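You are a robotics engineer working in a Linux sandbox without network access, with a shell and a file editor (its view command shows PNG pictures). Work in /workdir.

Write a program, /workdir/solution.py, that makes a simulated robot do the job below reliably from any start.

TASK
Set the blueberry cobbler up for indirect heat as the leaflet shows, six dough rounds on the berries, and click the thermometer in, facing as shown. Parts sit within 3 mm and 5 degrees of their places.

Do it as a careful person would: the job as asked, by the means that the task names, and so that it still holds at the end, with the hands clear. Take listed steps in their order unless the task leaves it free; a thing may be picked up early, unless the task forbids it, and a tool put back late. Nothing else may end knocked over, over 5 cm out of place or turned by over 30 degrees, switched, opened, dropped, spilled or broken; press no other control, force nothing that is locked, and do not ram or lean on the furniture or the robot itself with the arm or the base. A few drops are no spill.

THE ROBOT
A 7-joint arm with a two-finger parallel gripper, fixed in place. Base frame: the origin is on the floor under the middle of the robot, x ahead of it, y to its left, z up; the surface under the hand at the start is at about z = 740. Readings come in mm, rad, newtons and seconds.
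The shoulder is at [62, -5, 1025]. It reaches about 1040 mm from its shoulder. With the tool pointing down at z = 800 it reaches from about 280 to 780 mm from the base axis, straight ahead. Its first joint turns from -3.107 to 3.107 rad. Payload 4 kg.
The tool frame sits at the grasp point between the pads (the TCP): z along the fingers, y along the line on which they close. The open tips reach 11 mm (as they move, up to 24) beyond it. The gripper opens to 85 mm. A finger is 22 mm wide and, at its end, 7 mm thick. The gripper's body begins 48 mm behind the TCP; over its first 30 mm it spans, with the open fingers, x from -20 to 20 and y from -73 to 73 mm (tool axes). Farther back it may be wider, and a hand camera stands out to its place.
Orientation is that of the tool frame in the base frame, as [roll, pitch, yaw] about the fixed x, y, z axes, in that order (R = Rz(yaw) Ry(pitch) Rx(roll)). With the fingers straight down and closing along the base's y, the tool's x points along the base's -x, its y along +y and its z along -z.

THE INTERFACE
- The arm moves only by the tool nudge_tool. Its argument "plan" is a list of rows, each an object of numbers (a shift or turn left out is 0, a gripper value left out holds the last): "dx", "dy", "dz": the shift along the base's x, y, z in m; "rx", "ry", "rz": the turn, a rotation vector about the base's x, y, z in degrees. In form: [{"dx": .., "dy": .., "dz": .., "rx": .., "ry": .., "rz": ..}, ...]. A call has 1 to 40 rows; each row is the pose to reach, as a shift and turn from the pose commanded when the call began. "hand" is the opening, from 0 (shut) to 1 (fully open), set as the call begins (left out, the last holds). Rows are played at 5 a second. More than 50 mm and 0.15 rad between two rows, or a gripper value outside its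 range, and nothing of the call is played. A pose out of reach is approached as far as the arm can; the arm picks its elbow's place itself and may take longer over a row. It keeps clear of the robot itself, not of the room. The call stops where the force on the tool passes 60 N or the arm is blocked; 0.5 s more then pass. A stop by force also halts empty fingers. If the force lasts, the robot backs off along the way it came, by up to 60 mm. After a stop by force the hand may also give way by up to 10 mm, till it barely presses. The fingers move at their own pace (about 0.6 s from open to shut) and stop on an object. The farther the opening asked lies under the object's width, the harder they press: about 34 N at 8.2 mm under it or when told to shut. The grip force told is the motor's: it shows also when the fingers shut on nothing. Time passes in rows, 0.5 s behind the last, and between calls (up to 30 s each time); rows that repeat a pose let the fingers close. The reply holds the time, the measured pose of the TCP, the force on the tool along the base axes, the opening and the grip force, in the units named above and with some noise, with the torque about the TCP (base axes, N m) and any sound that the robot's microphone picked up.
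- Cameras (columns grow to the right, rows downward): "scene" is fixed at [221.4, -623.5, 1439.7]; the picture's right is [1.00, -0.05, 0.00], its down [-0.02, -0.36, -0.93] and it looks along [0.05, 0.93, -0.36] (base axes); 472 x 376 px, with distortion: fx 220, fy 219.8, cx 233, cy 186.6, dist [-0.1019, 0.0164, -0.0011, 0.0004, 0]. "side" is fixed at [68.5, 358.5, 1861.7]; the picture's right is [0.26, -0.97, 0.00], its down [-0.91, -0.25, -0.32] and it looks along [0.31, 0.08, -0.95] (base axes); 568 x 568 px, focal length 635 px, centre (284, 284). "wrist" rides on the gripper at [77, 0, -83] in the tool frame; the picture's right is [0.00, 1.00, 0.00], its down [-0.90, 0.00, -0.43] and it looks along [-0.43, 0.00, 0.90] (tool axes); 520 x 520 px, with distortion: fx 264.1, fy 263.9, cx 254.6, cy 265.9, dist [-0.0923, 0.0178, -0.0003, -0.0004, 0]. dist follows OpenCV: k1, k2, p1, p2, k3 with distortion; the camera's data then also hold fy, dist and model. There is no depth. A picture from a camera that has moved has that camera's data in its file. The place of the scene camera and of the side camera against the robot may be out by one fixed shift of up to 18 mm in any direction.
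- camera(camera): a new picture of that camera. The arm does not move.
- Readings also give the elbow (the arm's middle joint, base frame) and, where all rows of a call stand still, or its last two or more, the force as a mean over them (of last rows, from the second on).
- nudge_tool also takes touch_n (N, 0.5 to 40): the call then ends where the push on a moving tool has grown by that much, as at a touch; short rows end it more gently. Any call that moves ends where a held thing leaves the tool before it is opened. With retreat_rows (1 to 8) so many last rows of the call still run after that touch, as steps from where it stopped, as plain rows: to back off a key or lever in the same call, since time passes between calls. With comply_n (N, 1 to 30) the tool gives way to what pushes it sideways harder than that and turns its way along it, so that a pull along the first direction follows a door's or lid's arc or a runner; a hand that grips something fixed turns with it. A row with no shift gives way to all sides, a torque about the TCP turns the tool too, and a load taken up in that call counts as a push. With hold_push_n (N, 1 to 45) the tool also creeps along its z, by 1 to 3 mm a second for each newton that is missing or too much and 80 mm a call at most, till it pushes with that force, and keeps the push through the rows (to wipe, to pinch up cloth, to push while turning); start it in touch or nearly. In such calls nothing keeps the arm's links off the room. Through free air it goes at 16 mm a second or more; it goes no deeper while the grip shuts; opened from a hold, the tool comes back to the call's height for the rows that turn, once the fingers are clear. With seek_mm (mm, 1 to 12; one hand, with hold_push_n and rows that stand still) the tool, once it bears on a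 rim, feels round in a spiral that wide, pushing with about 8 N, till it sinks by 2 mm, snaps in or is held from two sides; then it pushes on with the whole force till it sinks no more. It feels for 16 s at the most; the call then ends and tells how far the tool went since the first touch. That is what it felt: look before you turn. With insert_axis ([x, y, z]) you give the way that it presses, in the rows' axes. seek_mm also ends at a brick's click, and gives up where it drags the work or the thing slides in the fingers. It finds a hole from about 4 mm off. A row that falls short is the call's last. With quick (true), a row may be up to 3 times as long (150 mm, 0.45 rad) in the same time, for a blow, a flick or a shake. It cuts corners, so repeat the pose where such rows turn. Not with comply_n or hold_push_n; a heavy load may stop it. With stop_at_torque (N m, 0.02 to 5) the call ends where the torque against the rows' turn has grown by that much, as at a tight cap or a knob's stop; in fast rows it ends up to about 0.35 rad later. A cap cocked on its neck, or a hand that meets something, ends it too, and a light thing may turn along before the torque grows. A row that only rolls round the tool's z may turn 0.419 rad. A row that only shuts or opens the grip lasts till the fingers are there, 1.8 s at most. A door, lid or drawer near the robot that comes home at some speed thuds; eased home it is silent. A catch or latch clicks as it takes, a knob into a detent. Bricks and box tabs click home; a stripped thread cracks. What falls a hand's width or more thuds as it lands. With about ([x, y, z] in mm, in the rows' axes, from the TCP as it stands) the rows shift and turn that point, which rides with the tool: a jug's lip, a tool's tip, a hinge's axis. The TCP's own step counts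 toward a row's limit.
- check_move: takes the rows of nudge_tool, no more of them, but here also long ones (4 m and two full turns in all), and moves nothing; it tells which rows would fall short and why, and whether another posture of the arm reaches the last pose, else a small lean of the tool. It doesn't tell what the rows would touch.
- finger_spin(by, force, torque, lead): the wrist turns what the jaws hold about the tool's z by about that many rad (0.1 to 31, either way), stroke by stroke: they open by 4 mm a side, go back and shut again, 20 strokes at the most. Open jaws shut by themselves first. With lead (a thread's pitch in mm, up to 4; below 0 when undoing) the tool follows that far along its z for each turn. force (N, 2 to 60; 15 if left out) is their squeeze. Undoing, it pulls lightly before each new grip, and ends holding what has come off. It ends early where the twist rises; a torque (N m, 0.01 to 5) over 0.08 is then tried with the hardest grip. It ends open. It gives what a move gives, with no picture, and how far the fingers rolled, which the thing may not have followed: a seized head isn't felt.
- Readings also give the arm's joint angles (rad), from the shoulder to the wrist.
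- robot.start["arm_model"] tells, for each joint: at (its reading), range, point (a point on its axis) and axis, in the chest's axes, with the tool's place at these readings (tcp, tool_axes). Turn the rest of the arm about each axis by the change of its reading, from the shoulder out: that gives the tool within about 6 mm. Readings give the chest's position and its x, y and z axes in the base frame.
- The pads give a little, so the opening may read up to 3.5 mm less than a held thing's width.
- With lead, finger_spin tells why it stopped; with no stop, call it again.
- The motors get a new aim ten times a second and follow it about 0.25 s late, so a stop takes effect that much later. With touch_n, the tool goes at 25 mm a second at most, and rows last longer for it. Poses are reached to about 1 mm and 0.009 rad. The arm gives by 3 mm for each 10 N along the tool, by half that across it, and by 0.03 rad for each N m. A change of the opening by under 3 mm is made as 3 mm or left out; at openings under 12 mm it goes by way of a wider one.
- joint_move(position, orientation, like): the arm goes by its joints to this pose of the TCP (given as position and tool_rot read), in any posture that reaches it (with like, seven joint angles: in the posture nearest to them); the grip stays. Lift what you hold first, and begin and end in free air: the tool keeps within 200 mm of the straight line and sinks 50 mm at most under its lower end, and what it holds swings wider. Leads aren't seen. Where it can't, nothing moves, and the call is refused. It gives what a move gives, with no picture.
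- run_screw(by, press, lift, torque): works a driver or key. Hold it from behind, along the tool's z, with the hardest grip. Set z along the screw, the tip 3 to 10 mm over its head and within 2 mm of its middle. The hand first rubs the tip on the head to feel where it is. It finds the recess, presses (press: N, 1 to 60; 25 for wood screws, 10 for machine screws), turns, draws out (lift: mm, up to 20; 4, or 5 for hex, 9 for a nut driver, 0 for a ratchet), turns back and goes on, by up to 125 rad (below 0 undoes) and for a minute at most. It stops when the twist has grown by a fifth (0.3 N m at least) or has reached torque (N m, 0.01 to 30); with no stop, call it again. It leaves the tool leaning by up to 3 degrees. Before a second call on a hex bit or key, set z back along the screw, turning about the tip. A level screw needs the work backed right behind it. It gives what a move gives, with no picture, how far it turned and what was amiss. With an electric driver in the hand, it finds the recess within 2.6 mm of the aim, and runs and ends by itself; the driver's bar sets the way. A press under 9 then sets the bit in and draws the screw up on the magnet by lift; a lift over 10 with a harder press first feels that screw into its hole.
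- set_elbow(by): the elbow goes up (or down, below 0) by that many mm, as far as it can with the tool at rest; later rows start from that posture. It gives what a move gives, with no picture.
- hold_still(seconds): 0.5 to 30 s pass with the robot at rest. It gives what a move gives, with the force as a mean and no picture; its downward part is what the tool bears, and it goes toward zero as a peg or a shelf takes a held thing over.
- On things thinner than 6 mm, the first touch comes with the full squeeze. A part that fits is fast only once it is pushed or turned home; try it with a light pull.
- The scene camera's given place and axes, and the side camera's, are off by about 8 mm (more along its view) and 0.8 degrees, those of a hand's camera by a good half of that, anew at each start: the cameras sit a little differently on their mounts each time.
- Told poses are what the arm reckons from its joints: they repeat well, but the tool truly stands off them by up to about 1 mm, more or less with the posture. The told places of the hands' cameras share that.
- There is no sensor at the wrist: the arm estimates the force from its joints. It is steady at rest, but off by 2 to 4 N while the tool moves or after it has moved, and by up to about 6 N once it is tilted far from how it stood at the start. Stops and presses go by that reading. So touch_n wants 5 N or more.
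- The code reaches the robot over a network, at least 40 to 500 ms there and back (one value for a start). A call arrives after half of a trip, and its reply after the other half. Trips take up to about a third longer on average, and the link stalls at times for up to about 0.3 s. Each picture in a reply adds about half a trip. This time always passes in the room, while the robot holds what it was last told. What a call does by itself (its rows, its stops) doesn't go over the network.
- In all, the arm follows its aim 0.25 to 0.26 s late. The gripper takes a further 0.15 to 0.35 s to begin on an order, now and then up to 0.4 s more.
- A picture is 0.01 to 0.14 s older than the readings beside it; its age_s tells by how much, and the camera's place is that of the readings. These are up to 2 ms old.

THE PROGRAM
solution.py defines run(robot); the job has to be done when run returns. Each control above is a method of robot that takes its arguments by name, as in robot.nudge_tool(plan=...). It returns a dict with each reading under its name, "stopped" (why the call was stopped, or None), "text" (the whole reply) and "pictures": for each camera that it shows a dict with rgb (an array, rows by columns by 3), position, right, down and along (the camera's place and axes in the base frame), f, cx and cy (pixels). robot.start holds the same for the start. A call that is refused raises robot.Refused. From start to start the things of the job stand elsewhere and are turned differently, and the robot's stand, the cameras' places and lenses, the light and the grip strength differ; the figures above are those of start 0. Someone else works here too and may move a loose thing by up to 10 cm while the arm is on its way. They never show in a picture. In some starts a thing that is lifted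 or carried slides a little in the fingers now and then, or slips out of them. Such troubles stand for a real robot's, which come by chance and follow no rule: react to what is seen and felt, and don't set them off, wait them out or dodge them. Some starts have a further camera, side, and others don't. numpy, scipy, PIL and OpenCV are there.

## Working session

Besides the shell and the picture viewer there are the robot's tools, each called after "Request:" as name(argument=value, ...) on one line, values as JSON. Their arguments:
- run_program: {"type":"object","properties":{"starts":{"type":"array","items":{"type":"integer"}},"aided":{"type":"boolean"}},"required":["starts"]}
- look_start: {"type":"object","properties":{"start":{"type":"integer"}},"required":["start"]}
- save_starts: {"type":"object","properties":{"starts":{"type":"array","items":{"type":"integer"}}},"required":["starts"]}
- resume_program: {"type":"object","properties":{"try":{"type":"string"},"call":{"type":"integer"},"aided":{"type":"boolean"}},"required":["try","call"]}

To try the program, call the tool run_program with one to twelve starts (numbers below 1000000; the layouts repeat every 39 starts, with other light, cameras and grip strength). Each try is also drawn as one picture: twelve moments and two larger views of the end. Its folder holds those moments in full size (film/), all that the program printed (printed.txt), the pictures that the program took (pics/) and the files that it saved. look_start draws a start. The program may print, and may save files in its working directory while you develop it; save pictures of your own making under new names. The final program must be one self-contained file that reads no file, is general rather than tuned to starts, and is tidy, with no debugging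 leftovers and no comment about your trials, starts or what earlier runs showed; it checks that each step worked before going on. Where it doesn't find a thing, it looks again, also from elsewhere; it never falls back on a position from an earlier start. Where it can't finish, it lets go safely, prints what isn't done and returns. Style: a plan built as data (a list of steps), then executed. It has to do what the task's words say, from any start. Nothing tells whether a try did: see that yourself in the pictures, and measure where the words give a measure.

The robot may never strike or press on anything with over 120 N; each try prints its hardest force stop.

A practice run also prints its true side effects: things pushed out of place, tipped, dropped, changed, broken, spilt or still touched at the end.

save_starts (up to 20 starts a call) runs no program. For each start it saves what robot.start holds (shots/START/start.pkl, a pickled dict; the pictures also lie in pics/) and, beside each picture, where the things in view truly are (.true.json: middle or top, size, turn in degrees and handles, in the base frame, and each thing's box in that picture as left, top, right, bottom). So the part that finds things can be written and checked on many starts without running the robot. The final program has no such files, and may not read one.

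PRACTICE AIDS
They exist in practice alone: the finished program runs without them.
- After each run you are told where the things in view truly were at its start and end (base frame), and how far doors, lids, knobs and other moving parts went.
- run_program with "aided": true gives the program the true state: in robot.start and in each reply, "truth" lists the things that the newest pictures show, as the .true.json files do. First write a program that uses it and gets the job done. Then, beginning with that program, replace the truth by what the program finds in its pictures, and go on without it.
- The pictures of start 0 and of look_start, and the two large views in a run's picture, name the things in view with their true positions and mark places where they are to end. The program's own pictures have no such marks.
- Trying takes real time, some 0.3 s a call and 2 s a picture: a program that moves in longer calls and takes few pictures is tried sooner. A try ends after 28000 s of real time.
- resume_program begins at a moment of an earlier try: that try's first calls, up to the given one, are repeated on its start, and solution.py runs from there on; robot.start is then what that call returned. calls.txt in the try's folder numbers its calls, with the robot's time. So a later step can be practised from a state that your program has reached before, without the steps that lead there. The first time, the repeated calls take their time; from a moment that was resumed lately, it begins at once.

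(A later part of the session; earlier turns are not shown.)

```bash
cd /workdir && sed -n 1,480p solution.py
```

```text
"""Sets the blueberry cobbler up for indirect heat, as the leaflet shows.

Lengths are in mm and angles in degrees (joint angles in rad). A pose is a 4 x 4 matrix in the base frame.
"""
import re
from collections import namedtuple
from contextlib import suppress
from functools import lru_cache
from itertools import cycle, product
from operator import attrgetter, itemgetter

import cv2
import numpy as np
from scipy import fft
from scipy.optimize import least_squares
from scipy.spatial.transform import Rotation


# ---------------------------------------------------------------------------------------------------- geometry

def vec(*values):
    return np.array(values, float)


UP = vec(0, 0, 1)


def unit(v):
    return v / (np.linalg.norm(v, axis=-1, keepdims=True) + 1e-12)


def wrap(angle):
    return (angle + 180) % 360 - 180


def both_ways(angle):
    """The short and the long way round to turn by an angle."""
    return wrap(angle), wrap(angle) - 360 * np.sign(wrap(angle))


def heading(v):
    return np.degrees(np.arctan2(v[1], v[0]))


def shift(x=0., y=0., z=0.):
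    pose = np.eye(4)
    pose[:3, 3] = x, y, z
    return pose


def turn(axis, angle):
    """A turn about "x", "y", "z" or a vector."""
    axis = np.eye(3)["xyz".index(axis)] if isinstance(axis, str) else unit(axis)
    pose = np.eye(4)
    pose[:3, :3] = cv2.Rodrigues(axis * np.radians(angle))[0]
    return pose


def twist(step):
    """The pose made of a shift (three values) and a rotation vector in degrees (three more)."""
    pose = shift(*step[:3])
    pose[:3, :3] = cv2.Rodrigues(np.radians(step[3:]))[0]
    return pose


def about(point, pose):
    """The motion `pose`, carried out about `point`."""
    return shift(*point) @ pose @ shift(*-point)


def inverse(pose):
    return np.linalg.inv(pose)


def apply(pose, points):
    return np.asarray(points, float) @ pose[:3, :3].T + pose[:3, 3]


def place(pose):
    return pose[:3, 3]


def yaw(pose):
    return heading(pose[:3, 0])


def tilt(pose):
    return np.degrees(np.arccos(np.clip(pose[2, 2], -1, 1)))


def level(pose):
    return shift(*place(pose)) @ turn("z", yaw(pose))


def rotation_between(a, b):
    """The rotation vector, in degrees about the base's axes, that turns pose a to pose b."""
    return Rotation.from_matrix(b[:3, :3] @ a[:3, :3].T).as_rotvec(degrees=True)


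def gap(a, b):
    """Distance and angle between two poses."""
    return np.linalg.norm(place(a) - place(b)), np.linalg.norm(rotation_between(a, b))


def blend(a, b, share):
    pose = twist(np.r_[0, 0, 0, rotation_between(a, b) * share]) @ a
    pose[:3, 3] = place(a) + (place(b) - place(a)) * share
    return pose


# ---------------------------------------------------------------------------------------------------- the robot

SHOULDER = vec(60, 0, 1024.8)
UPPER_ARM, FOREARM, WRIST_TO_TCP = 420.8, 314.3, 309.5
FULL_OPENING = 85.
CAMERA_TILT = 25.5
CAMERA = shift(77, 0, -83) @ turn("y", -CAMERA_TILT) @ turn("z", 90)


def bearing(point):
    return heading(point - SHOULDER)


def joints_for(tool):
    """The joint angles for a tool pose, with the elbow straight up."""
    w = place(tool) - WRIST_TO_TCP * tool[:3, 2] - SHOULDER
    q1 = np.arctan2(w[1], w[0])
    q4 = np.arccos(np.clip((w @ w - UPPER_ARM ** 2 - FOREARM ** 2) / (2 * UPPER_ARM * FOREARM), -1, 1))
    q2 = np.arctan2(np.hypot(w[0], w[1]), w[2]) - np.arctan2(FOREARM * np.sin(q4), UPPER_ARM + FOREARM * np.cos(q4))
    m = (turn("z", np.degrees(q1)) @ turn("y", np.degrees(q2 + q4))).T @ tool @ turn("z", 180)
    return vec(q1, q2, 0, q4, -np.arctan2(m[1, 2], m[0, 2]), np.arccos(np.clip(m[2, 2], -1, 1)),
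               -np.arctan2(m[2, 1], -m[2, 0]))


def tool_at(joints):
    q = np.degrees(joints)
    return (shift(*SHOULDER) @ turn("z", q[0]) @ turn("y", q[1]) @ shift(z=UPPER_ARM) @ turn("z", -q[2])
            @ turn("y", q[3]) @ shift(z=FOREARM) @ turn("z", -q[4]) @ turn("y", q[5]) @ turn("z", 180 - q[6])
            @ shift(z=WRIST_TO_TCP))


def ease(tool):
    """How far, in rad, the arm stays from the ends of its comfortable range at this pose. Below 0: out of reach."""
    q = joints_for(tool)
    return min(q[3] - .4, 2.45 - q[3], 2.0 - abs(q[4]), q[5] - .2, 1.98 - q[5], 2.8 - abs(q[6]))


def hand(towards, lean=0.):
    """The tool pointing down with its camera on the side `towards`, the fingers leaning that way by `lean`."""
    return turn("z", towards) @ turn("y", -lean) @ turn("x", 180)


def fingertip(opening):
    """How far the fingertips reach beyond the TCP."""
    return 10.3 + 57.15 * (np.sqrt(1 - ((opening / 2 - 5) / 57.15) ** 2) - .755)


def finger_sections(opening):
    """Cross-sections of a finger and its linkage: z, half the width in x, inner y and outer y."""
    y, z = opening / 2, fingertip(opening)
    return np.array([(z, 11, y, y + 7), (z - 3.6, 11, y, y + 7), (z - 10, 11, y, y + 13.5), (z - 32, 11, y, y + 14),
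                     (z - 38, 14, y, y + 17), (z - 56, 14, y - 4, y + 31), (-62, 20, 0, y / 2 + 52), (-78, 20, 0, 45)])


# ---------------------------------------------------------------------------------------------------- pictures

def warmth(rgb):
    return 250 * (rgb[..., :1] - rgb[..., 2:]) / (rgb.sum(-1, keepdims=True) + 40)


CUES = {
    "dark": lambda rgb: -rgb.mean(-1, keepdims=True),
    "bright": lambda rgb: rgb[..., :2].mean(-1, keepdims=True),
    "steel": lambda rgb: 2 * rgb[..., 2:],
    "copper": lambda rgb: 2 * (rgb[..., :1] - rgb[..., 2:]),
    "dough": lambda rgb: rgb @ np.float32([[-.8], [2.1], [-.9]]),
    "warm": warmth,
    "blue": lambda rgb: -warmth(rgb),
    "any": lambda rgb: rgb / 3 ** .5,
}
AXES = (1, 0), (0, 1)


def sample(image, pixels):
    """The picture's values at any array of pixel places; channels make the last axis."""
    flat = pixels.reshape(-1, pixels.shape[-2], 2).astype(np.float32)
    values = cv2.remap(image, flat, None, cv2.INTER_LINEAR, borderMode=cv2.BORDER_REPLICATE)
    return values.reshape(*pixels.shape[:-1], -1)


class Shot:
    """A picture of the wrist camera. `mount` is how the camera truly sits, against its told pose."""

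    def __init__(self, picture, opening, mount):
        self.rgb = np.asarray(picture["rgb"], np.float32)
        self.focal = vec(picture["f"], picture.get("fy", picture["f"]))
        self.centre = vec(picture["cx"], picture["cy"])
        self.distortion = vec(*picture.get("dist", np.zeros(5)))
        self.told = shift(*picture["position"])
        self.told[:3, :3] = Rotation.from_matrix(np.c_[picture["right"], picture["down"], picture["along"]]).as_matrix()
        self.tool = self.told @ inverse(CAMERA)
        self.opening = opening
        self.seat(mount)

    def seat(self, mount):
        """Takes on the camera's mount (None while unknown) and masks the hand out."""
        self.pose = self.told if mount is None else self.told @ mount
        self.eye = place(self.pose)
        self.free = np.zeros(self.rgb.shape[:2], np.uint8)
        self.free[5:-5, 5:-5] = 1
        rim = 56 if mount is None else 9
        blocks = [[(x, y, z) for x in (-24, 24) for y in (-40, 40) for z in (-48, -70)]]
        sections = finger_sections(self.opening)[:-1]
        for side in (-1, 1):
            for pair in zip(sections, sections[1:]):
                blocks.append([(x * half, side * y, z) for z, half, *ys in pair for y in ys for x in (-1, 1)])
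        for block in blocks:
            hull = cv2.convexHull(self.project(apply(self.tool, block)).astype(np.int32))
            cv2.fillConvexPoly(self.free, hull, 0)
            cv2.polylines(self.free, [hull], True, 0, rim)

    def project(self, points):
        c = (points - self.eye) @ self.pose[:3, :3]
        x, y = (c[..., i] / np.maximum(c[..., 2], 1) for i in (0, 1))
        k1, k2, p1, p2, k3 = self.distortion
        r2 = np.minimum(x * x + y * y, 4)
        g = 1 + r2 * (k1 + r2 * (k2 + r2 * k3))
        return self.centre + self.focal * np.stack([x * g + 2 * p1 * x * y + p2 * (r2 + 2 * x * x),
                                                    y * g + 2 * p2 * x * y + p1 * (r2 + 2 * y * y)], -1)

    def rays(self, pixels):
        """The lines of sight through pixels, in the camera's axes."""
        flat = ((pixels - self.centre) / self.focal).reshape(-1, 1, 2)
        ideal = cv2.undistortPointsIter(flat, np.eye(3), self.distortion, None, None, (3, 30, 1e-9))[:, 0]
        return unit(np.c_[ideal, np.ones(len(ideal))])

    def shows(self, pixels):
        column, row = (np.clip(pixels[..., i], 0, self.free.shape[1 - i] - 1).astype(int) for i in (0, 1))
        return self.free[row, column] > 0

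    def colours(self, points):
        """The colours of those of the points that are in view."""
        pixels = self.project(points)
        return sample(self.rgb, pixels)[self.shows(pixels)]

    def cue(self, name):
        return cv2.GaussianBlur(CUES[name](self.rgb), (0, 0), .6)

    @lru_cache(10)
    def falls(self, cue):
        image = self.cue(cue)
        return [cv2.Sobel(image, cv2.CV_32F, *order, scale=-1 / 8) for order in AXES]

    def slope(self, cue, pixels, normals):
        """How steeply the cue falls along `normals`; for "any", how steeply the colour changes."""
        fall = sum(sample(image, pixels) * normals[:, None, i, None] for i, image in enumerate(self.falls(cue)))
        return np.linalg.norm(fall, axis=-1) if cue == "any" else fall[..., 0]


# ---------------------------------------------------------------------------------------------------- shapes

# Points along a part's edges, each with the edge's direction and the way outwards, in which the `cue` falls. A `rib`
# of that half-width falls on both sides. The edge is only seen where the line of sight, outwards over upwards, has
# a slope within `view`.
Edges = namedtuple("Edges", "points along outward cue rib view")
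# A shape's `edges` are a list of those, or a function that gives the list for the place of the eye.
Shape = namedtuple("Shape", "name edges size symmetry")
ALWAYS, FROM_INSIDE = (-np.inf, np.inf), (-np.inf, 0)


def line(a, b, cue, rib=0., view=ALWAYS, spacing=6.):
    a, b = vec(*a), vec(*b)
    count = max(2, int(np.linalg.norm(b - a) / spacing))
    along = np.tile(unit(b - a), (count, 1))
    points = a + (b - a) * ((np.arange(count) + .5) / count)[:, None]
    return Edges(points, along, unit(np.cross(along, UP)), cue, rib, view)


def arc(centre, radius, cue, rib=0., view=ALWAYS, span=(0, 360), spacing=2.):
    count = max(2, int(np.radians(span[1] - span[0]) * radius / spacing))
    angle = np.radians(span[0] + (span[1] - span[0]) * (np.arange(count) + .5) / count)
    outward = np.c_[np.cos(angle), np.sin(angle), 0 * angle]
    return Edges(vec(*centre) + radius * outward, np.cross(UP, outward), outward, cue, rib, view)


def join(*pieces):
    return Edges(*(np.vstack([piece[i] for piece in pieces]) for i in range(3)), *pieces[0][3:])


def outline(a, b, z, corner, *style):
    """A rectangle of half-sizes a and b with round corners."""
    pieces = []
    for k, (x, y) in enumerate([(a, b), (b, a)] * 2):
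        quarter = turn("z", 90 * k)
        pieces.append(line(*apply(quarter, [(x, corner - y, z), (x, y - corner, z)]), *style, spacing=4.))
        if corner:
            middle = apply(quarter, (x - corner, y - corner, z))
            pieces.append(arc(middle, corner, *style, span=(90 * k, 90 * k + 90), spacing=4.))
    return join(*pieces)


ROUND_BODY = np.vstack([arc((0, 0, z), radius, "dough").points for z, radius in ((-10, 21.3), (2, 22.6), (10, 20.5))])


def round_edges(eye):
    """The edges that a dough round shows to the eye: its silhouette, and where a face meets the side."""
    flat = unit(ROUND_BODY - eye) @ np.linalg.svd(eye[None])[2][1:].T
    ring = cv2.convexHull(flat.astype(np.float32), returnPoints=False)[:, 0]
    ring = np.r_[ring, ring[0]]
    run = np.r_[0, np.cumsum(np.linalg.norm(np.diff(flat[ring], axis=0), axis=1))]
    points = np.stack([np.interp(np.linspace(0, run[-1], 61)[1:], run, values) for values in ROUND_BODY[ring].T], 1)
    edges = [Edges(points, unit(np.roll(points, 1, 0) - np.roll(points, -1, 0)), unit(points), "dough", 0, ALWAYS)]
    if abs(unit(eye)[2]) > .5:
        z, radius = (10, 19.95) if eye[2] > 0 else (-10, 20.65)
        edges.append(arc((0, 0, z), radius, "bright", 0, (.15, np.inf)))
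    return edges


GRATE_TOP, SOCKET_TOP = 18., 34.
SOCKET_PLACE = vec(130.5, -78, SOCKET_TOP)
GRATE = Shape("grate", [
    outline(145.7, 95.9, 16.6, 0, "dark", 0, FROM_INSIDE),
    join(*[line((x, -62, 17.6), (x, 62, 17.6), "steel", 4.5, spacing=12.) for x in np.arange(-6, 7) * 20.1]),
], (146, 96, 26), 180)
SOCKET = Shape("socket", [arc((0, 0, 0), 10.3, "any", spacing=1.5), arc((0, 0, -2.2), 3.3, "dark", spacing=.8)],
               (11, 11, 0), 0)
SHIELD = Shape("heat shield", [
    outline(112.2, 77.2, 19.6, 9, "warm", 0, FROM_INSIDE),
    outline(113.5, 78.5, 19.8, 10, "bright", 1.1),
], (115, 80, 20), 180)
TRIVET = Shape("trivet", [
    outline(107, 72, 25.2, 0, "any", 1.4),
    join(*[line((x, -66, 28.2), (x, 66, 28.2), "any", 1.3, spacing=8.) for x in np.arange(-4, 5) * 22]),
], (110, 75, 30), 180)
HELD_TRIVET = TRIVET._replace(edges=[edges._replace(rib=rib) for edges, rib in zip(TRIVET.edges, (2.4, 1.6))])
SHIELD_RIM = SHIELD._replace(edges=[outline(113.5, 78.5, 19.8, 10, "copper", 1.3),
                                    outline(115, 80, 19.8, 11, "bright")])
TRIVET_FRAME = TRIVET._replace(edges=[outline(107, 72, 25.2, 0, "steel", 1.6)])
TRIVET_FRONT = TRIVET._replace(edges=[
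    line((-104, -72.3, 25.2), (104, -72.3, 25.2), "steel", 1.6, spacing=4.),
    join(*[line((x, -67, 28.2), (x, -55, 28.2), "steel", 1.6, spacing=2.) for x in np.arange(-4, 5) * 22],
         *[line((x, -68, 25.2), (x, -44, 25.2), "steel", 1.6, spacing=1.) for x in (-107, 107)])])
DISH = Shape("dish", [
    outline(91, 62.7, 48.7, 21, "blue", 2.6),
    join(*[line((x, -14, 46), (x, 14, 46), "blue", 4., spacing=4.) for x in (-121, 121)],
         *[line((97 * s, y, 46), (110 * s, y, 46), "blue", 4., spacing=4.) for s in (-1, 1) for y in (-24, 24)]),
], (127, 65, 52), 180)
ROUND = Shape("dough round", round_edges, (22, 22, 10), 0)
ROUND_FROM_AFAR = ROUND._replace(edges=[arc((0, 0, 9.5), 21, "dough")])
ROUND_ON_EDGE = Shape("round on its edge", [outline(11, 22, 0, 5, "dough")], (11, 22, 0), 180)
ROUND_FACE = ROUND._replace(edges=[arc((0, 0, 10), 20.9, "dough", 0, (-np.inf, -.22), spacing=1.),
                                   arc((0, 0, 10), 20.3, "bright", 0, (.15, np.inf), spacing=1.)])
DIAL = Shape("dial", [arc((0, 0, 7), 21.3, "any")], (23, 23, 7), 0)
STEM = [line((25, 0, 0), (34, 0, 0), "any", 3.8, spacing=.7), line((42, 0, 0), (51, 0, 0), "any", 2.8, spacing=.7),
        join(*[line((38, 4.5 * s, 1), (38, 7.5 * s, 1), "any", 2.3, spacing=.5) for s in (-1, 1)])]
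THERMOMETER = Shape("thermometer", DIAL.edges + STEM, (54, 23, 7), 360)
COLLAR = [join(*[line(*[(x, 8 * side * np.sin(b), 8 * np.cos(b)) for b in (a, a + .2)], "any")
                 for side in (-1, 1) for a in np.arange(*span, .2)])
          for x, span in ((39.5, (.4, 1.3)), (34.5, (1.9, 2.6)))]
TIP = join(*[line((52.5, 2.5 * side, 0), (55.3, .3 * side, 0), "any", spacing=.4) for side in (-1, 1)])
HELD_THERMOMETER = THERMOMETER._replace(edges=[arc((0, 0, 7), 21, "any", spacing=4.), *STEM[:2], *COLLAR, TIP])
BOARD = Shape("board", [outline(115, 65, 7.5, 0, "warm")], (115, 65, 8), 180)
BLOCK = Shape("block", [outline(30, 30, 22, 0, "any"), arc((0, 0, 22), 4, "dark", spacing=1.5)], (30, 30, 22), 90)
SHEET = [(-210, 0, 0), (210, 0, 0), (210, 135, 265), (-210, 135, 265)]
LEAFLET = Shape("leaflet", [line(SHEET[i], SHEET[(i + 1) % 4], "steel", spacing=12.) for i in range(4)],
                (210, 30, 265), 360)
LEAFLET_FOOT = LEAFLET._replace(edges=LEAFLET.edges[:1])


# ---------------------------------------------------------------------------------------------------- finding things

# `support` is the share of the edge in view that the pictures bear out, `doubt` the worst error to expect of the place.
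Sighting = namedtuple("Sighting", "pose support doubt")
UNSEEN = Sighting(None, 0., np.inf)
Match = namedtuple("Match", "shot points normals found weight")

FLAT = vec(30, 30, .01, .01, .01, 15)
LEVEL = vec(30, 30, 10, .01, .01, 15)
LOOSE = vec(30, 30, 10, 15, 15, 15)
NO_SPIN = vec(1, 1, 1, 1, 1, .001)
AS_IT_IS, UPSIDE_DOWN = np.eye(4), turn("x", 180)
STEEP = 40.


def hidden(eye, points, blockers):
    """Which of the points lie behind the top of one of the blockers, given as (pose, size)."""
    behind = np.zeros(len(points), bool)
    for pose, (a, b, top) in blockers:
        start, ends = apply(inverse(pose), eye), apply(inverse(pose), points)
        share = (top - start[2]) / np.minimum(ends[:, 2] - start[2], -1e-6)
        cross = start + (ends - start) * share[:, None]
        behind |= (share < 1) & (abs(cross[:, 0]) < a + 2) & (abs(cross[:, 1]) < b + 2)
    return behind


def match_edges(shot, edges, pose, reach, blockers=()):
    """Looks for each edge point in the picture, up to `reach` pixels to either side of where it should be."""
    points, along, outward = apply(pose, edges.points), edges.along @ pose[:3, :3].T, edges.outward @ pose[:3, :3].T
    pixels = shot.project(points)
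    way = unit(shot.project(points + along) - pixels)
    normals = np.c_[way[:, 1], -way[:, 0]]
    normals *= np.where(((shot.project(points + outward) - pixels) * normals).sum(1) < 0, -1, 1)[:, None]
    across = unit(np.cross(along, points - shot.eye))
    half = abs(((shot.project(points + edges.rib * across) - pixels) * normals).sum(1))[:, None]
    seen = shot.shows(pixels + normals * (half + 1)) & shot.shows(pixels - normals * (half + 1))
    seen &= ~hidden(shot.eye, points, blockers)
    sight = shot.eye - points
    slant = (sight * outward).sum(1) / (abs(sight @ pose[:3, 2]) + 1e-6)
    seen &= (edges.view[0] < slant) & (slant < edges.view[1])
    if not seen.any():
        return None
    pixels, normals, half = pixels[seen], normals[seen], half[seen]
    steps = np.arange(-reach - .5, reach + .6, .5)
    strength = shot.slope(edges.cue, pixels[:, None] + normals[:, None] * (steps + half)[..., None], normals)
    if edges.rib:
        other = shot.slope(edges.cue, pixels[:, None] + normals[:, None] * (steps - half)[..., None], -normals)
        strength = (np.sqrt(np.maximum(strength, 0) + 1) + np.sqrt(np.maximum(other, 0) + 1)) ** 2 / 4 - 1
    peaks = (strength[:, 1:-1] >= strength[:, :-2]) & (strength[:, 1:-1] > strength[:, 2:])
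    best = np.argmax(peaks * strength[:, 1:-1] / (1 + (steps[1:-1] / reach) ** 2), 1)
    rows = np.arange(len(best))
    left, top, right = (strength[rows, best + k] for k in range(3))
    offset = steps[best + 1] + np.clip(.25 * (left - right) / np.minimum(left - 2 * top + right, -1e-6), -.5, .5)
    weight = peaks[rows, best] * np.clip((top - 1.5) / 3, 0, 1)
    return Match(shot, edges.points[seen], normals, (pixels * normals).sum(1) + offset, weight)


def misses(matches, pose):
    return np.concatenate([(m.shot.project(apply(pose, m.points)) * m.normals).sum(1) - m.found for m in matches])


def fit(shape, shots, guess, freedom=FLAT, reach=6., blockers=(), pivot=None):
    """Moves a shape from `guess` onto its edges in the pictures. `freedom` tells how far it may be off: three shifts
    and three turns, in its own frame or that of the `pivot`."""
    pivot = guess if pivot is None else pivot
    rest = inverse(pivot) @ guess
    step = np.zeros(6)
    while True:
        pose = pivot @ twist(step) @ rest
        matches = [match_edges(shot, edges, pose, reach, blockers) for shot in shots for edges in (
            shape.edges(apply(inverse(pose), shot.eye)) if callable(shape.edges) else shape.edges)]
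        matches = [m for m in matches if m is not None]
        if not matches:
            return Sighting(guess, 0., np.inf)
        weight = np.concatenate([m.weight for m in matches])
        miss = misses(matches, pose)
        slopes = np.stack([misses(matches, pivot @ twist(step + .05 * e) @ rest) - miss for e in np.eye(6)], 1) / .05
        change = np.zeros(6)
        for _ in range(4):
            trust = weight / (1 + ((miss + slopes @ change) / (reach / 3.5)) ** 2) ** 2
            normal = slopes.T * trust @ slopes + np.diag(freedom ** -2.)
            change = -np.linalg.solve(normal, slopes.T @ (trust * miss) + step / freedom ** 2)
        step += change
        if reach <= 2:
            support = np.mean(weight * (abs(miss + slopes @ change) < 1))
            doubt = np.sqrt(np.linalg.eigvalsh(np.linalg.inv(normal)[:3, :3]).max())
            return Sighting(pivot @ twist(step) @ rest, support, doubt)
        reach *= .8


def plan_view(shots, cue, plane, extent, cell):
    """The direction of the cue's edges, as complex numbers, on a grid in the x and y of the pose `plane`."""
    ticks = np.arange(-extent, extent, cell)
    grid = apply(plane, np.stack([*np.meshgrid(ticks, ticks), np.zeros((len(ticks),) * 2)], -1))
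    total, weights = 0, 1e-9
    for shot in shots:
        pixels = np.vstack([np.float32(shot.project(rows)) for rows in np.array_split(grid, 16)])
        image = cv2.GaussianBlur(sample(shot.cue(cue), pixels), (0, 0), .6)
        fall = -(cv2.Sobel(image, cv2.CV_32F, 1, 0) + 1j * cv2.Sobel(image, cv2.CV_32F, 0, 1)) / 8
        if cue == "any":
            fall = (fall ** 2).sum(-1)
        sharpness = apply(inverse(plane), shot.eye)[2] * 300 ** 2 / np.linalg.norm(grid - shot.eye, axis=-1) ** 3
        weight = shot.shows(pixels) * np.float32(sharpness) ** 2
        total = total + weight * fall / (abs(fall) + (16 if cue == "any" else 4))
        weights = weights + weight
    return total / weights


def search(shape, shots, plane, radius, count, taken=()):
    """The likeliest poses of a shape that lies on a plane, within `radius` of the origin of the pose `plane`, and not
    in one of the `taken` places, given as (pose, size)."""
```

```bash
cd /workdir && sed -n 480,940p solution.py
```

```text
    in one of the `taken` places, given as (pose, size)."""
    cell = 3. if max(shape.size) > 80 else 2.
    extent = radius + np.hypot(*shape.size[:2]) + 10
    top = plane @ shift(z=shape.edges[0].points[0, 2])
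    views = {cue: plan_view(shots, cue, top, extent, cell) for cue in {edges.cue for edges in shape.edges}}
    side = len(next(iter(views.values())))
    size = (fft.next_fast_len(side),) * 2
    spectra = {cue: fft.fft2(view.astype(np.complex64), size) for cue, view in views.items()}
    best, angles = np.full((side, side), -1.), np.zeros((side, side))
    for angle in np.arange(0, max(shape.symmetry, 1), 1.2 * np.degrees(cell / np.hypot(*shape.size[:2])) * 1.5):
        overlap = 0
        for edges in shape.edges:
            spin = np.exp(1j * np.radians(angle))
            points, outward = (spin * (v[:, 0] + 1j * v[:, 1]) for v in (edges.points, edges.outward))
            template = np.zeros(size, np.complex64)
            for way in (outward, -outward) if edges.rib else (outward,):
                cells = (points + edges.rib * way) / cell
                index = np.round(cells.imag).astype(int), np.round(cells.real).astype(int)
                np.add.at(template, index, (way ** 2 if edges.cue == "any" else way) / (2 if edges.rib else 1))
            overlap = overlap + spectra[edges.cue] * np.conj(fft.fft2(template))
        score = fft.ifft2(overlap).real[:side, :side]
        angles[score > best] = angle
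        best = np.maximum(best, score)
    x, y = np.meshgrid(*[np.arange(side) * cell - extent] * 2)
    best[np.hypot(x, y) > radius] = -1
    for pose, size in taken:
        local = apply(inverse(pose) @ plane, np.stack([x, y, 0 * x], -1))
        best[(abs(local[..., :2]) < vec(*size[:2]) + min(shape.size[:2]) / 2).all(-1)] = -1
    poses = []
    for _ in range(count):
        at = np.unravel_index(best.argmax(), best.shape)
        if best[at] <= 0:
            break
        poses.append(plane @ shift(x[at], y[at]) @ turn("z", angles[at]))
        best[np.hypot(x - x[at], y - y[at]) < 15] = -1
    return poses


def best_pair(shots, shape, pose):
    """Two shots that show a shape at this pose large and complete, if possible from places well apart."""
    points = apply(pose, shape.edges[0].points)

    def worth(shot):
        sight = shot.eye - place(pose)
        return shot.shows(shot.project(points)).mean() ** 3 * sight[2] / np.linalg.norm(sight) ** 3
    first, *others = sorted(shots, key=worth, reverse=True)
    others.sort(key=lambda shot: worth(shot) * min(np.linalg.norm(shot.eye - first.eye) + 20, 120), reverse=True)
    return [first, *others[:1]]


def best_fit(shape, shots, guesses, *how):
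    return max((fit(shape, shots, guess, *how) for guess in guesses), key=attrgetter("support"), default=UNSEEN)


def fit_grate(shape, shots, centre, radius, freedom):
    """Finds the grate near `centre`. A fit may catch on the next bar or the frame's inner edge, so it tries those."""
    best = best_fit(shape, shots, search(shape, shots, shift(*centre), radius, 4), freedom)
    while best.pose is not None:
        guesses = [best.pose @ shift(x, y) for x, y in product((-20, 0, 20), (-10, 0, 10)) if x or y]
        other = best_fit(shape, shots, guesses, freedom)
        if other.support < best.support + .02:
            break
        best = other
    return best


def fit_round(shots, guess, sides):
    """Fits a round with one of these sides up. One that doesn't fit well at once may lean in any direction."""
    best = fit(ROUND, shots, guess, LOOSE * NO_SPIN)
    if not .4 < best.support < .9 or STEEP < tilt(guess) < 180 - STEEP:
        return best
    upright = shift(*place(best.pose)) @ turn("z", yaw(guess))
    leans = [upright, *(upright @ turn(turn("z", angle)[:3, 0], 20) for angle in range(0, 360, 45))]
    other = best_fit(ROUND, shots, [lean @ side for lean in leans for side in sides], LOOSE * NO_SPIN, 4.)
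    return other if other.support > best.support + .02 else best


def shows_underside(shots, pose):
    """Whether a round that lies flat is upside down: its underside is a little wider than its top."""
    wider = []
    for shot in shots:
        face = fit(ROUND_FACE, [shot], pose, FLAT * NO_SPIN, 3.).pose
        pixel = np.linalg.norm(shot.eye - place(face)) / shot.focal[0]
        matches = [match_edges(shot, edges, face, 2.5) for edges in ROUND_FACE.edges]
        wider += [-pixel * np.median(misses([m], face)[m.weight > .5])
                  for m in matches if m and (m.weight > .5).sum() > 6]
    return len(wider) > 1 and np.mean(wider) > .13


def true_side_up(shots, pose, before):
    """Which way up a fallen round is: told by its face where it lies flat, by how it was before where it stands."""
    upright = pose if tilt(pose) < 90 else pose @ UPSIDE_DOWN
    if tilt(upright) < 1:
        over = shows_underside(shots, upright)
    else:
        over = tilt(upright) > STEEP and upright[:3, 2] @ before[:3, 2] < 0
    return upright @ UPSIDE_DOWN if over else upright


def tumbled(shape, shots, foot, radius):
    """Likely poses of a large part that has fallen and may lean on something, near a point on the table."""
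    sightings = []
    for height, slope in product((15, 35, 55, 75), (0, 12, 24, 36)):
        for angle in np.linspace(0, 360, max(slope // 2, 1), endpoint=False):
            plane = shift(*foot + height * UP) @ turn(turn("z", angle)[:3, 0], slope)
            sightings += [fit(shape, shots, guess, LOOSE, 8.) for guess in search(shape, shots[:1], plane, radius, 1)]
    sightings.sort(key=attrgetter("support"), reverse=True)
    return [fit(shape, shots, sighting.pose, LOOSE, 12.).pose for sighting in sightings[:10]]


def tumbled_rounds(shots, foot, radius, heights):
    """Likely poses of a round that has fallen and may stand on its edge or lean on something."""
    poses = []
    for plane in (shift(*foot + height * UP) for height in heights):
        poses += [pose @ turn("y", angle) for pose in search(ROUND_ON_EDGE, shots, plane, radius, 8)
                  for angle in (60, 90, -60)]
        poses += search(ROUND_FROM_AFAR, shots, plane, radius, 8)
    return [pose for pose in poses if any(is_dough(shot, pose) for shot in shots)]


def top_colours(shot, pose, height, radius):
    rings = [arc((0, 0, height), radius * share, "any", spacing=1.).points for share in (.25, .5, .75, 1)]
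    return shot.colours(apply(pose, np.vstack(rings)))


def is_dough(shot, pose):
    """Whether the top is pale yellow, or as nearly so as it can look where the picture is burnt out."""
    colours = top_colours(shot, shift(*place(pose)), 10 * abs(pose[2, 2]), 12)
    if not len(colours):
        return False
    red, green, blue = np.median(colours, 0)
    return green - blue > (2 if green > 253 else .05 * green) and red - green < .6 * (green - blue)


def shows_print(shot, pose):
    """Whether the thermometer's side that the pose calls its top is the printed one rather than the plain back."""
    grey = top_colours(shot, pose, 7, 16).mean(1)
    return np.percentile(abs(np.diff(grey)), 93) > .11 * np.median(grey)


def plain_discs(shot, radius, height):
    """Poses that a plain disc at about this height would have, if it were one of the smooth ovals in the picture."""
    image = cv2.GaussianBlur(shot.rgb, (0, 0), .8)
    rough = np.linalg.norm([cv2.Sobel(image, cv2.CV_32F, *order, scale=1 / 8) for order in AXES], axis=(0, 3))
    poses = []
    for limit in (2.5, 5):
        smooth = cv2.morphologyEx(np.uint8(rough < limit) * shot.free, cv2.MORPH_OPEN, np.ones((3, 3), np.uint8))
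        for contour in cv2.findContours(smooth, cv2.RETR_LIST, cv2.CHAIN_APPROX_NONE)[0]:
            if not 40 < len(contour) < 400:
                continue
            rays = shot.rays(contour[:, 0].astype(float)) @ shot.pose[:3, :3].T
            sight = unit(rays.mean(0))
            far = (height - shot.eye[2]) / sight[2]
            if not 0 < far < 600:
                continue
            u = unit(np.cross(sight, (1, 0, 0)))
            v = np.cross(sight, u)
            flat = far * rays / (rays @ sight)[:, None] @ np.c_[u, v]
            (x, y), axes, angle = cv2.fitEllipse(flat.astype(np.float32))
            aligned = np.exp(-1j * np.radians(angle)) * (flat - (x, y)) @ (1, 1j)
            ragged = np.std(2 * np.hypot(aligned.real / axes[0], aligned.imag / axes[1]))
            minor, major = vec(*axes) + 4 * far / shot.focal[0]
            if ragged > .08 or abs(major / 2 / radius - 1) > .15:
                continue
            aside = (u * np.cos(np.radians(angle)) + v * np.sin(np.radians(angle))) * np.sqrt(major ** 2 - minor ** 2)
            poses += [shift(*shot.eye + far * sight + x * u + y * v)
                      @ turn(np.cross(UP, normal), np.degrees(np.arccos(normal[2])))
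                      for normal in (unit(side * aside - minor * sight) for side in (-1, 1)) if normal[2] > .6]
    return poses


def aim_stem(shots, dial):
    """Turns a lying thermometer about its dial to where the stem shows best, and tells how well it shows."""
    poses = np.array([dial @ turn("z", a) @ turn("y", b) for a in range(0, 360, 3) for b in (-8, 0, 8)])
    if tilt(dial) > 22:
        poses = poses[poses[:, 2, 0] > .85 * np.sin(np.radians(tilt(dial)))]
    total = 0
    for shot in shots:
        contrasts = []
        for edges in STEM:
            points = edges.points @ poses[:, :3, :3].transpose(0, 2, 1) + poses[:, None, :3, 3]
            along = edges.along @ poses[:, :3, :3].transpose(0, 2, 1)
            aside = unit(np.cross(along, points - shot.eye)) * (edges.rib + 2.2)
            middle, left, right = (sample(shot.rgb, shot.project(points + k * aside)) for k in (0, 1, -1))
            ridge = np.maximum(((middle - left) * (middle - right)).sum(-1), 0) ** .5
            contrast = np.minimum(3 * ridge / ((middle + left + right).mean(-1) + 1), .6)
            contrasts.append((contrast * shot.shows(shot.project(points))).mean(1))
        total = total + np.mean(np.sqrt(contrasts), 0) ** 2 / len(shots)
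    return poses[total.argmax()], total.max()


def fit_thermometer(shots, guess):
    """Fits a lying thermometer: the dial first, then the stem."""
    dial = fit(DIAL, shots, guess, vec(10, 10, 5, 5, 5, .01), 5.)
    pose, stem = aim_stem(shots, dial.pose)
    whole = fit(THERMOMETER, shots, pose, vec(10, 10, 5, 2, 2, 5), 3.)
    return whole._replace(support=(dial.support + whole.support) / 2 * min(stem / .25, 1))


# ---------------------------------------------------------------------------------------------------- camera mount

def common_features(shots):
    """Features seen in two shots: the numbers of the shots and the lines of sight in each."""
    sift, matcher = cv2.SIFT_create(900, contrastThreshold=.02, enable_precise_upscale=True), cv2.BFMatcher()
    features, pairs = {}, []
    for i, shot in enumerate(shots):
        keys, looks = sift.detectAndCompute(shot.rgb.mean(-1).astype(np.uint8), shot.free)
        if len(keys) < 10:
            continue
        rays = shot.rays(np.array([key.pt for key in keys]))
        for j, (other_rays, other_looks) in features.items():
            pairs += [(i, j, rays[m.queryIdx], other_rays[m.trainIdx])
                      for m, second in matcher.knnMatch(looks, other_looks, 2) if m.distance < .7 * second.distance]
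        features[i] = rays, looks
    return [np.array(column) for column in zip(*pairs)]


def find_mount(shots):
    """How the camera sits on the hand, from what several shots have in common."""
    first, second, rays_a, rays_b = common_features(shots)
    told = np.array([shot.told for shot in shots])

    def crossings(poses, use):
        """By how many pixels each pair of lines of sight misses, how far off the nearer end is, and at what angle."""
        i, j = first[use], second[use]
        a, b = (np.einsum("nij,nj->ni", poses[k, :3, :3], rays[use]) for k, rays in ((i, rays_a), (j, rays_b)))
        base, normal = poses[j, :3, 3] - poses[i, :3, 3], np.cross(a, b)
        spread = np.linalg.norm(normal, axis=1) + 1e-9
        far_a, far_b = ((np.cross(base, ray) * normal).sum(1) / spread ** 2 for ray in (b, a))
        pixels = (base * normal).sum(1) / spread / (np.hypot(far_a, far_b) + 1e-9) * shots[0].focal[0]
        return pixels, np.minimum(far_a, far_b), spread

    miss, far, spread = crossings(told, slice(None))
    use = np.flatnonzero((abs(miss) < 20) & (far > 100) & (far < 900) & (spread > .1))
    step = np.zeros(6)
    for scale in (5, 2, 1):
        step = least_squares(lambda s: crossings(told @ twist(s), use)[0], step, loss="cauchy", f_scale=scale).x
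    use = use[abs(crossings(told @ twist(step), use)[0]) < 1.2]
    use = use[::len(use) // 2500 + 1]

    def errors(x):
        """Each told pose may itself be slightly off: x holds the mount and then six values a shot."""
        slips = np.array([twist(slip * vec(.5, .5, .5, .05, .05, .05)) for slip in x[6:].reshape(-1, 6)])
        return np.r_[np.tanh(2 * crossings(told @ slips @ twist(x[:6]), use)[0]), x[6:], x[:6] / vec(8, 8, 8, 1, 1, 1)]
    return twist(least_squares(errors, np.r_[step, np.zeros(6 * len(shots))], max_nfev=15).x[:6])


# ---------------------------------------------------------------------------------------------------- room to move

# A box with round upright corners; with a `wall`, only a ring of that thickness.
Solid = namedtuple("Solid", "pose half corner wall")


def slab(a, b, bottom, top, corner=0., wall=0., at=(0, 0)):
    return Solid(shift(*at, (bottom + top) / 2), vec(a, b, (top - bottom) / 2), corner, wall)


def posed(pose, solids):
    return [solid._replace(pose=pose @ solid.pose) for solid in solids]


def box_distance(excess):
    return np.linalg.norm(np.maximum(excess, 0), axis=-1) + np.minimum(excess.max(-1), 0)


def distance(solid, points):
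    """How far the points lie outside a solid; inside it, below 0."""
    excess = abs((points - place(solid.pose)) @ solid.pose[:3, :3]) - solid.half
    sideways = box_distance(excess[..., :2] + solid.corner) - solid.corner
    if solid.wall:
        sideways = abs(sideways + solid.wall / 2) - solid.wall / 2
    return box_distance(np.stack([sideways, excess[..., 2]], -1))


def clearances(points, solids, horizon=60.):
    """The least distance of the points from each of the solids, as far as the horizon."""
    points = points.reshape(-1, 3)
    gaps = []
    for solid in solids:
        reach = abs(solid.pose[:3, :3]) @ solid.half + horizon
        near = points[(abs(points - place(solid.pose)) < reach).all(1)]
        gaps.append(min(distance(solid, near).min(), horizon) if len(near) else horizon)
    return np.array(gaps)


def surface(solids, spacing):
    """Points all over the outside of the solids."""
    clouds = []
    for solid in solids:
        ticks = [np.linspace(-half, half, int(np.ceil(2 * half / spacing)) + 1) for half in solid.half]
        points = np.stack(np.meshgrid(*ticks), -1).reshape(-1, 3)
        points = points[(abs(points) > solid.half - 1e-6).any(1)]
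        inner = np.clip(points[:, :2], solid.corner - solid.half[:2], solid.half[:2] - solid.corner)
        beyond = points[:, :2] - inner
        points[:, :2] = inner + unit(beyond) * np.minimum(np.linalg.norm(beyond, axis=1, keepdims=True), solid.corner)
        clouds.append(apply(solid.pose, points))
    return np.vstack(clouds)


HAND_BODY = surface([slab(46, 46, -350, -78, 46), slab(21, 17, -115, -77, at=(82, 0)),
                     slab(20, 20, -130, -85, at=(-37, 0)), slab(40, 46, -180, -125, 15, at=(40, 0))], 24)


@lru_cache
def hand_points(opening):
    """Points all over the hand, in the tool's frame."""
    sections = finger_sections(opening)
    sections = np.vstack([sections, (sections[1:] + sections[:-1]) / 2])
    return np.vstack([HAND_BODY, [(x * half, side * y, z) for z, half, *ys in sections for y in np.linspace(*ys, 3)
                                  for x in (-1, -.5, 0, .5, 1) for side in (-1, 1)]])


def swept(poses, points):
    return np.array([apply(pose, points) for pose in poses])


def backed(tool, by):
    """The tool drawn back as nearly upwards as it can go without the pads moving across their faces."""
    closing = tool[:3, 1]
    return shift(*by * unit(UP - closing[2] * closing)) @ tool


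def risk(tool, opening, solids):
    """How awkward and tight it is to work at this pose: infinite where it is out of reach or the hand won't fit."""
    slack = min(ease(tool), ease(backed(tool, 60)))
    if slack < -.2:
        return np.inf
    gaps = clearances(apply(tool, hand_points(opening)), solids, 25.)
    if gaps.min() < 0:
        return np.inf
    return np.exp(-gaps / 3).sum() + .3 * np.exp(-slack / .1) + .02 * abs(joints_for(tool)[6])


# ---------------------------------------------------------------------------------------------------- the arm

class Trouble(Exception):
    """Something didn't go as planned. The step may be tried again."""


MISHAPS = Trouble, ValueError, IndexError, cv2.error  # The latter come of sums that fail on a poor picture.
ROW_KEYS = "dx", "dy", "dz", "rx", "ry", "rz"
ROWS_A_SECOND, MOST_ROWS, TURN_SPEED = 5, 40, 38.


class Arm:
    def __init__(self, robot):
        self.robot = robot
        self.mount = None
        self.clicked = False
        self.read(robot.start)

    def read(self, reply):
        self.reply = reply
        self.pose = shift(*reply["position"])
        self.pose[:3, :3] = Rotation.from_euler("xyz", reply["tool_rot"]).as_matrix()
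        self.joints = vec(*reply["joint angles"])
        self.opening = reply["opening"]
        self.clicked |= bool(re.search(r"^heard.*(snap|click)", reply["text"], re.MULTILINE))

    def shoot(self):
        reply = self.robot.camera(camera="wrist")
        shot = Shot(reply["pictures"]["wrist"], self.opening, self.mount)
        return shot

    def nudge(self, poses, **options):
        """Plays the poses as rows and tells whether they ran to their end."""
        rows = [np.r_[(place(pose) - place(self.pose)) / 1000, rotation_between(self.pose, pose)] for pose in poses]
        try:
            self.read(self.robot.nudge_tool(plan=[dict(zip(ROW_KEYS, map(float, row))) for row in rows], **options))
        except self.robot.Refused as refusal:
            raise Trouble(f"a move was refused ({refusal})") from refusal
        return not self.reply["stopped"] and "out of reach" not in self.reply["text"]

    def follow(self, poses, speed=200., **options):
        """Goes through the poses, starting and stopping gently, and tells whether it got to the last."""
        poses = [self.pose, *poses]
        legs = [gap(a, b) for a, b in zip(poses, poses[1:])]
        clock = np.cumsum([0] + [max(length / speed, angle / TURN_SPEED, 1e-3) for length, angle in legs])
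        needed = 1.5 * ROWS_A_SECOND * clock[-1]
        calls = int(np.ceil(needed / (MOST_ROWS - 1)))
        beats = np.linspace(0, 1, int(np.ceil(needed / calls)) + 1)[1:]
        for call in range(calls):
            times = (call + beats ** 2 * (3 - 2 * beats)) / calls * clock[-1]
            marks = np.minimum(np.interp(times, clock, range(len(poses))), len(legs) - 1e-9)
            rows = [blend(poses[int(mark)], poses[int(mark) + 1], mark % 1) for mark in marks]
            if not self.nudge(rows + rows[-1:], **options):
                return False
        return True

    def go(self, *poses, speed=200., **options):
        if not self.follow(poses, speed, **options):
            raise Trouble(f"the arm stopped short ({self.reply['stopped'] or 'out of reach'})")

    def swing(self, goal):
        """Goes by the joints to the posture with the elbow straight up."""
        joints = joints_for(goal)
        angles = Rotation.from_matrix(goal[:3, :3]).as_euler("xyz")
        try:
            self.read(self.robot.joint_move(position=place(goal).tolist(), orientation=angles.tolist(),
                                            like=joints.tolist()))
        except self.robot.Refused:
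            self.go(*[tool_at(q) for q in np.linspace(self.joints, joints, 30)[1:]])
        if gap(self.pose, goal)[0] > 15:
            raise Trouble("the arm didn't get where it was sent")

    def set_opening(self, opening):
        """The fingers may halt at a first touch. From too near their aim, they only get there by way of a wider one."""
        for _ in range(4):
            if self.nudge([self.pose] * 3, hand=opening / FULL_OPENING):
                break
            if .8 < self.opening - opening < 3.5:
                self.nudge([self.pose] * 3, hand=(self.opening + 4) / FULL_OPENING)


# ---------------------------------------------------------------------------------------------------- parts and grips

# `tool` is the tool's pose in the part's frame. The fingers come in at the opening `enter`, are told to go to `shut`,
# then read within `reads`, and let go at `leave`.
Grip = namedtuple("Grip", "tool enter shut reads leave cost")
LEANS = (0, 12, -12, 24, 35, 45)
UPRIGHT = turn("y", 90)


def pads(orientation, spot, width, ahead=0.):
    """The tool with its fingertips, `width` apart, at `spot`, and then moved `ahead` along their ends."""
    return shift(*spot) @ orientation @ shift(x=ahead, z=-fingertip(width))


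def sine(angle):
    return np.sin(np.radians(angle))


SHIELD_GRIPS = [
    Grip(pads(hand(along + back, lean), (*wall, 5 + abs(sine(lean)) * (11 - 12 * abs(sine(lean)))), 3, 12 * sine(lean)),
         25, 0, (1.5, 7), 25, cost + abs(lean) / 150)
    for wall, along, cost in (((0, -78.5), 0, 0), ((113.5, 0), 90, .3)) for back in (0, 180) for lean in LEANS]
TRIVET_GRIPS = [Grip(pads(hand(90, lean), (x, 0, 22), 48), 55, 30, (44, 51), 55, abs(lean) / 100 + abs(x) / 30)
                for x in (0, 22, -22, 44, -44, 66, -66) for lean in LEANS]
DISH_GRIPS = [
    Grip(pads(turn("x", 13) @ hand(towards, lean), (0, -60.3, 32.6 + 11 * abs(sine(lean))), 4),
         25, 0, (2, 12), 25, abs(lean) / 40)
    for towards in (0, 180) for lean in (0, 10, -10, 20)]
ROUND_GRIPS = [Grip(pads(hand(0, lean), (0, 0, 2), 42, 8 * sine(lean)),
                    enter, 41.5, (33, 46), 46.5, cost + abs(lean) / 100)
               for enter, cost in ((58, 0), (50, .3)) for lean in LEANS]
ROUND_GRIPS += [Grip(pads(hand(0, lean), (0, 0, 2), 42, ahead), 50, 41.5, (33, 46), 46.5, 1.)  # For tight corners.
                for lean, ahead in ((0, 6), (0, -6), (-24, -3), (55, 6.5))]
STEEP_GRIPS = [Grip(pads(hand(0, lean), (0, 0, 0), 42) @ shift(z=past),
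                    enter, 41.5, (33, 46), 50, cost + shallow + min(lean, 75) / 100)
               for enter, cost in ((58, 0), (50, .3)) for past, shallow in ((6, 0), (0, .5))
               for lean in range(25, 195, 13)]
EDGE_GRIPS = [Grip(pads(turn("y", -90) @ hand(towards), (past, 0, 0), 19), enter, 18, (12, 23), 30, cost + shallow)
              for enter, cost in ((36, 1.5), (29, 1.8)) for past, shallow in ((4, 0), (-6, .4))
              for towards in (90, -90)]
RIM_GRIPS = [Grip(pads(hand(towards, lean), (0, 0, max(-3.5, 11 * abs(sine(lean)) - 10)), 46, 7 * sine(lean)),
                  enter, 30, (42, 49), 58, cost + abs(lean) / 100 + abs(sine(towards)) / 4)
             for enter, cost in ((60, 0), (53, .3)) for towards in (0, 25, -25, 180, 155, -155, 45, -45, 135, -135)
             for lean in (*LEANS, 55, 65)]
COLLAR_GRIPS = [Grip(pads(hand(towards, lean), (37, 0, -3.5), 16, min(lean / 4, 6)),
                     enter, 0, (12, 18), 28, cost + lean / 100)
                for enter, cost in ((28, 1), (21, 1.4)) for towards in (0, 180) for lean in (0, 12, 24, 35)]
```

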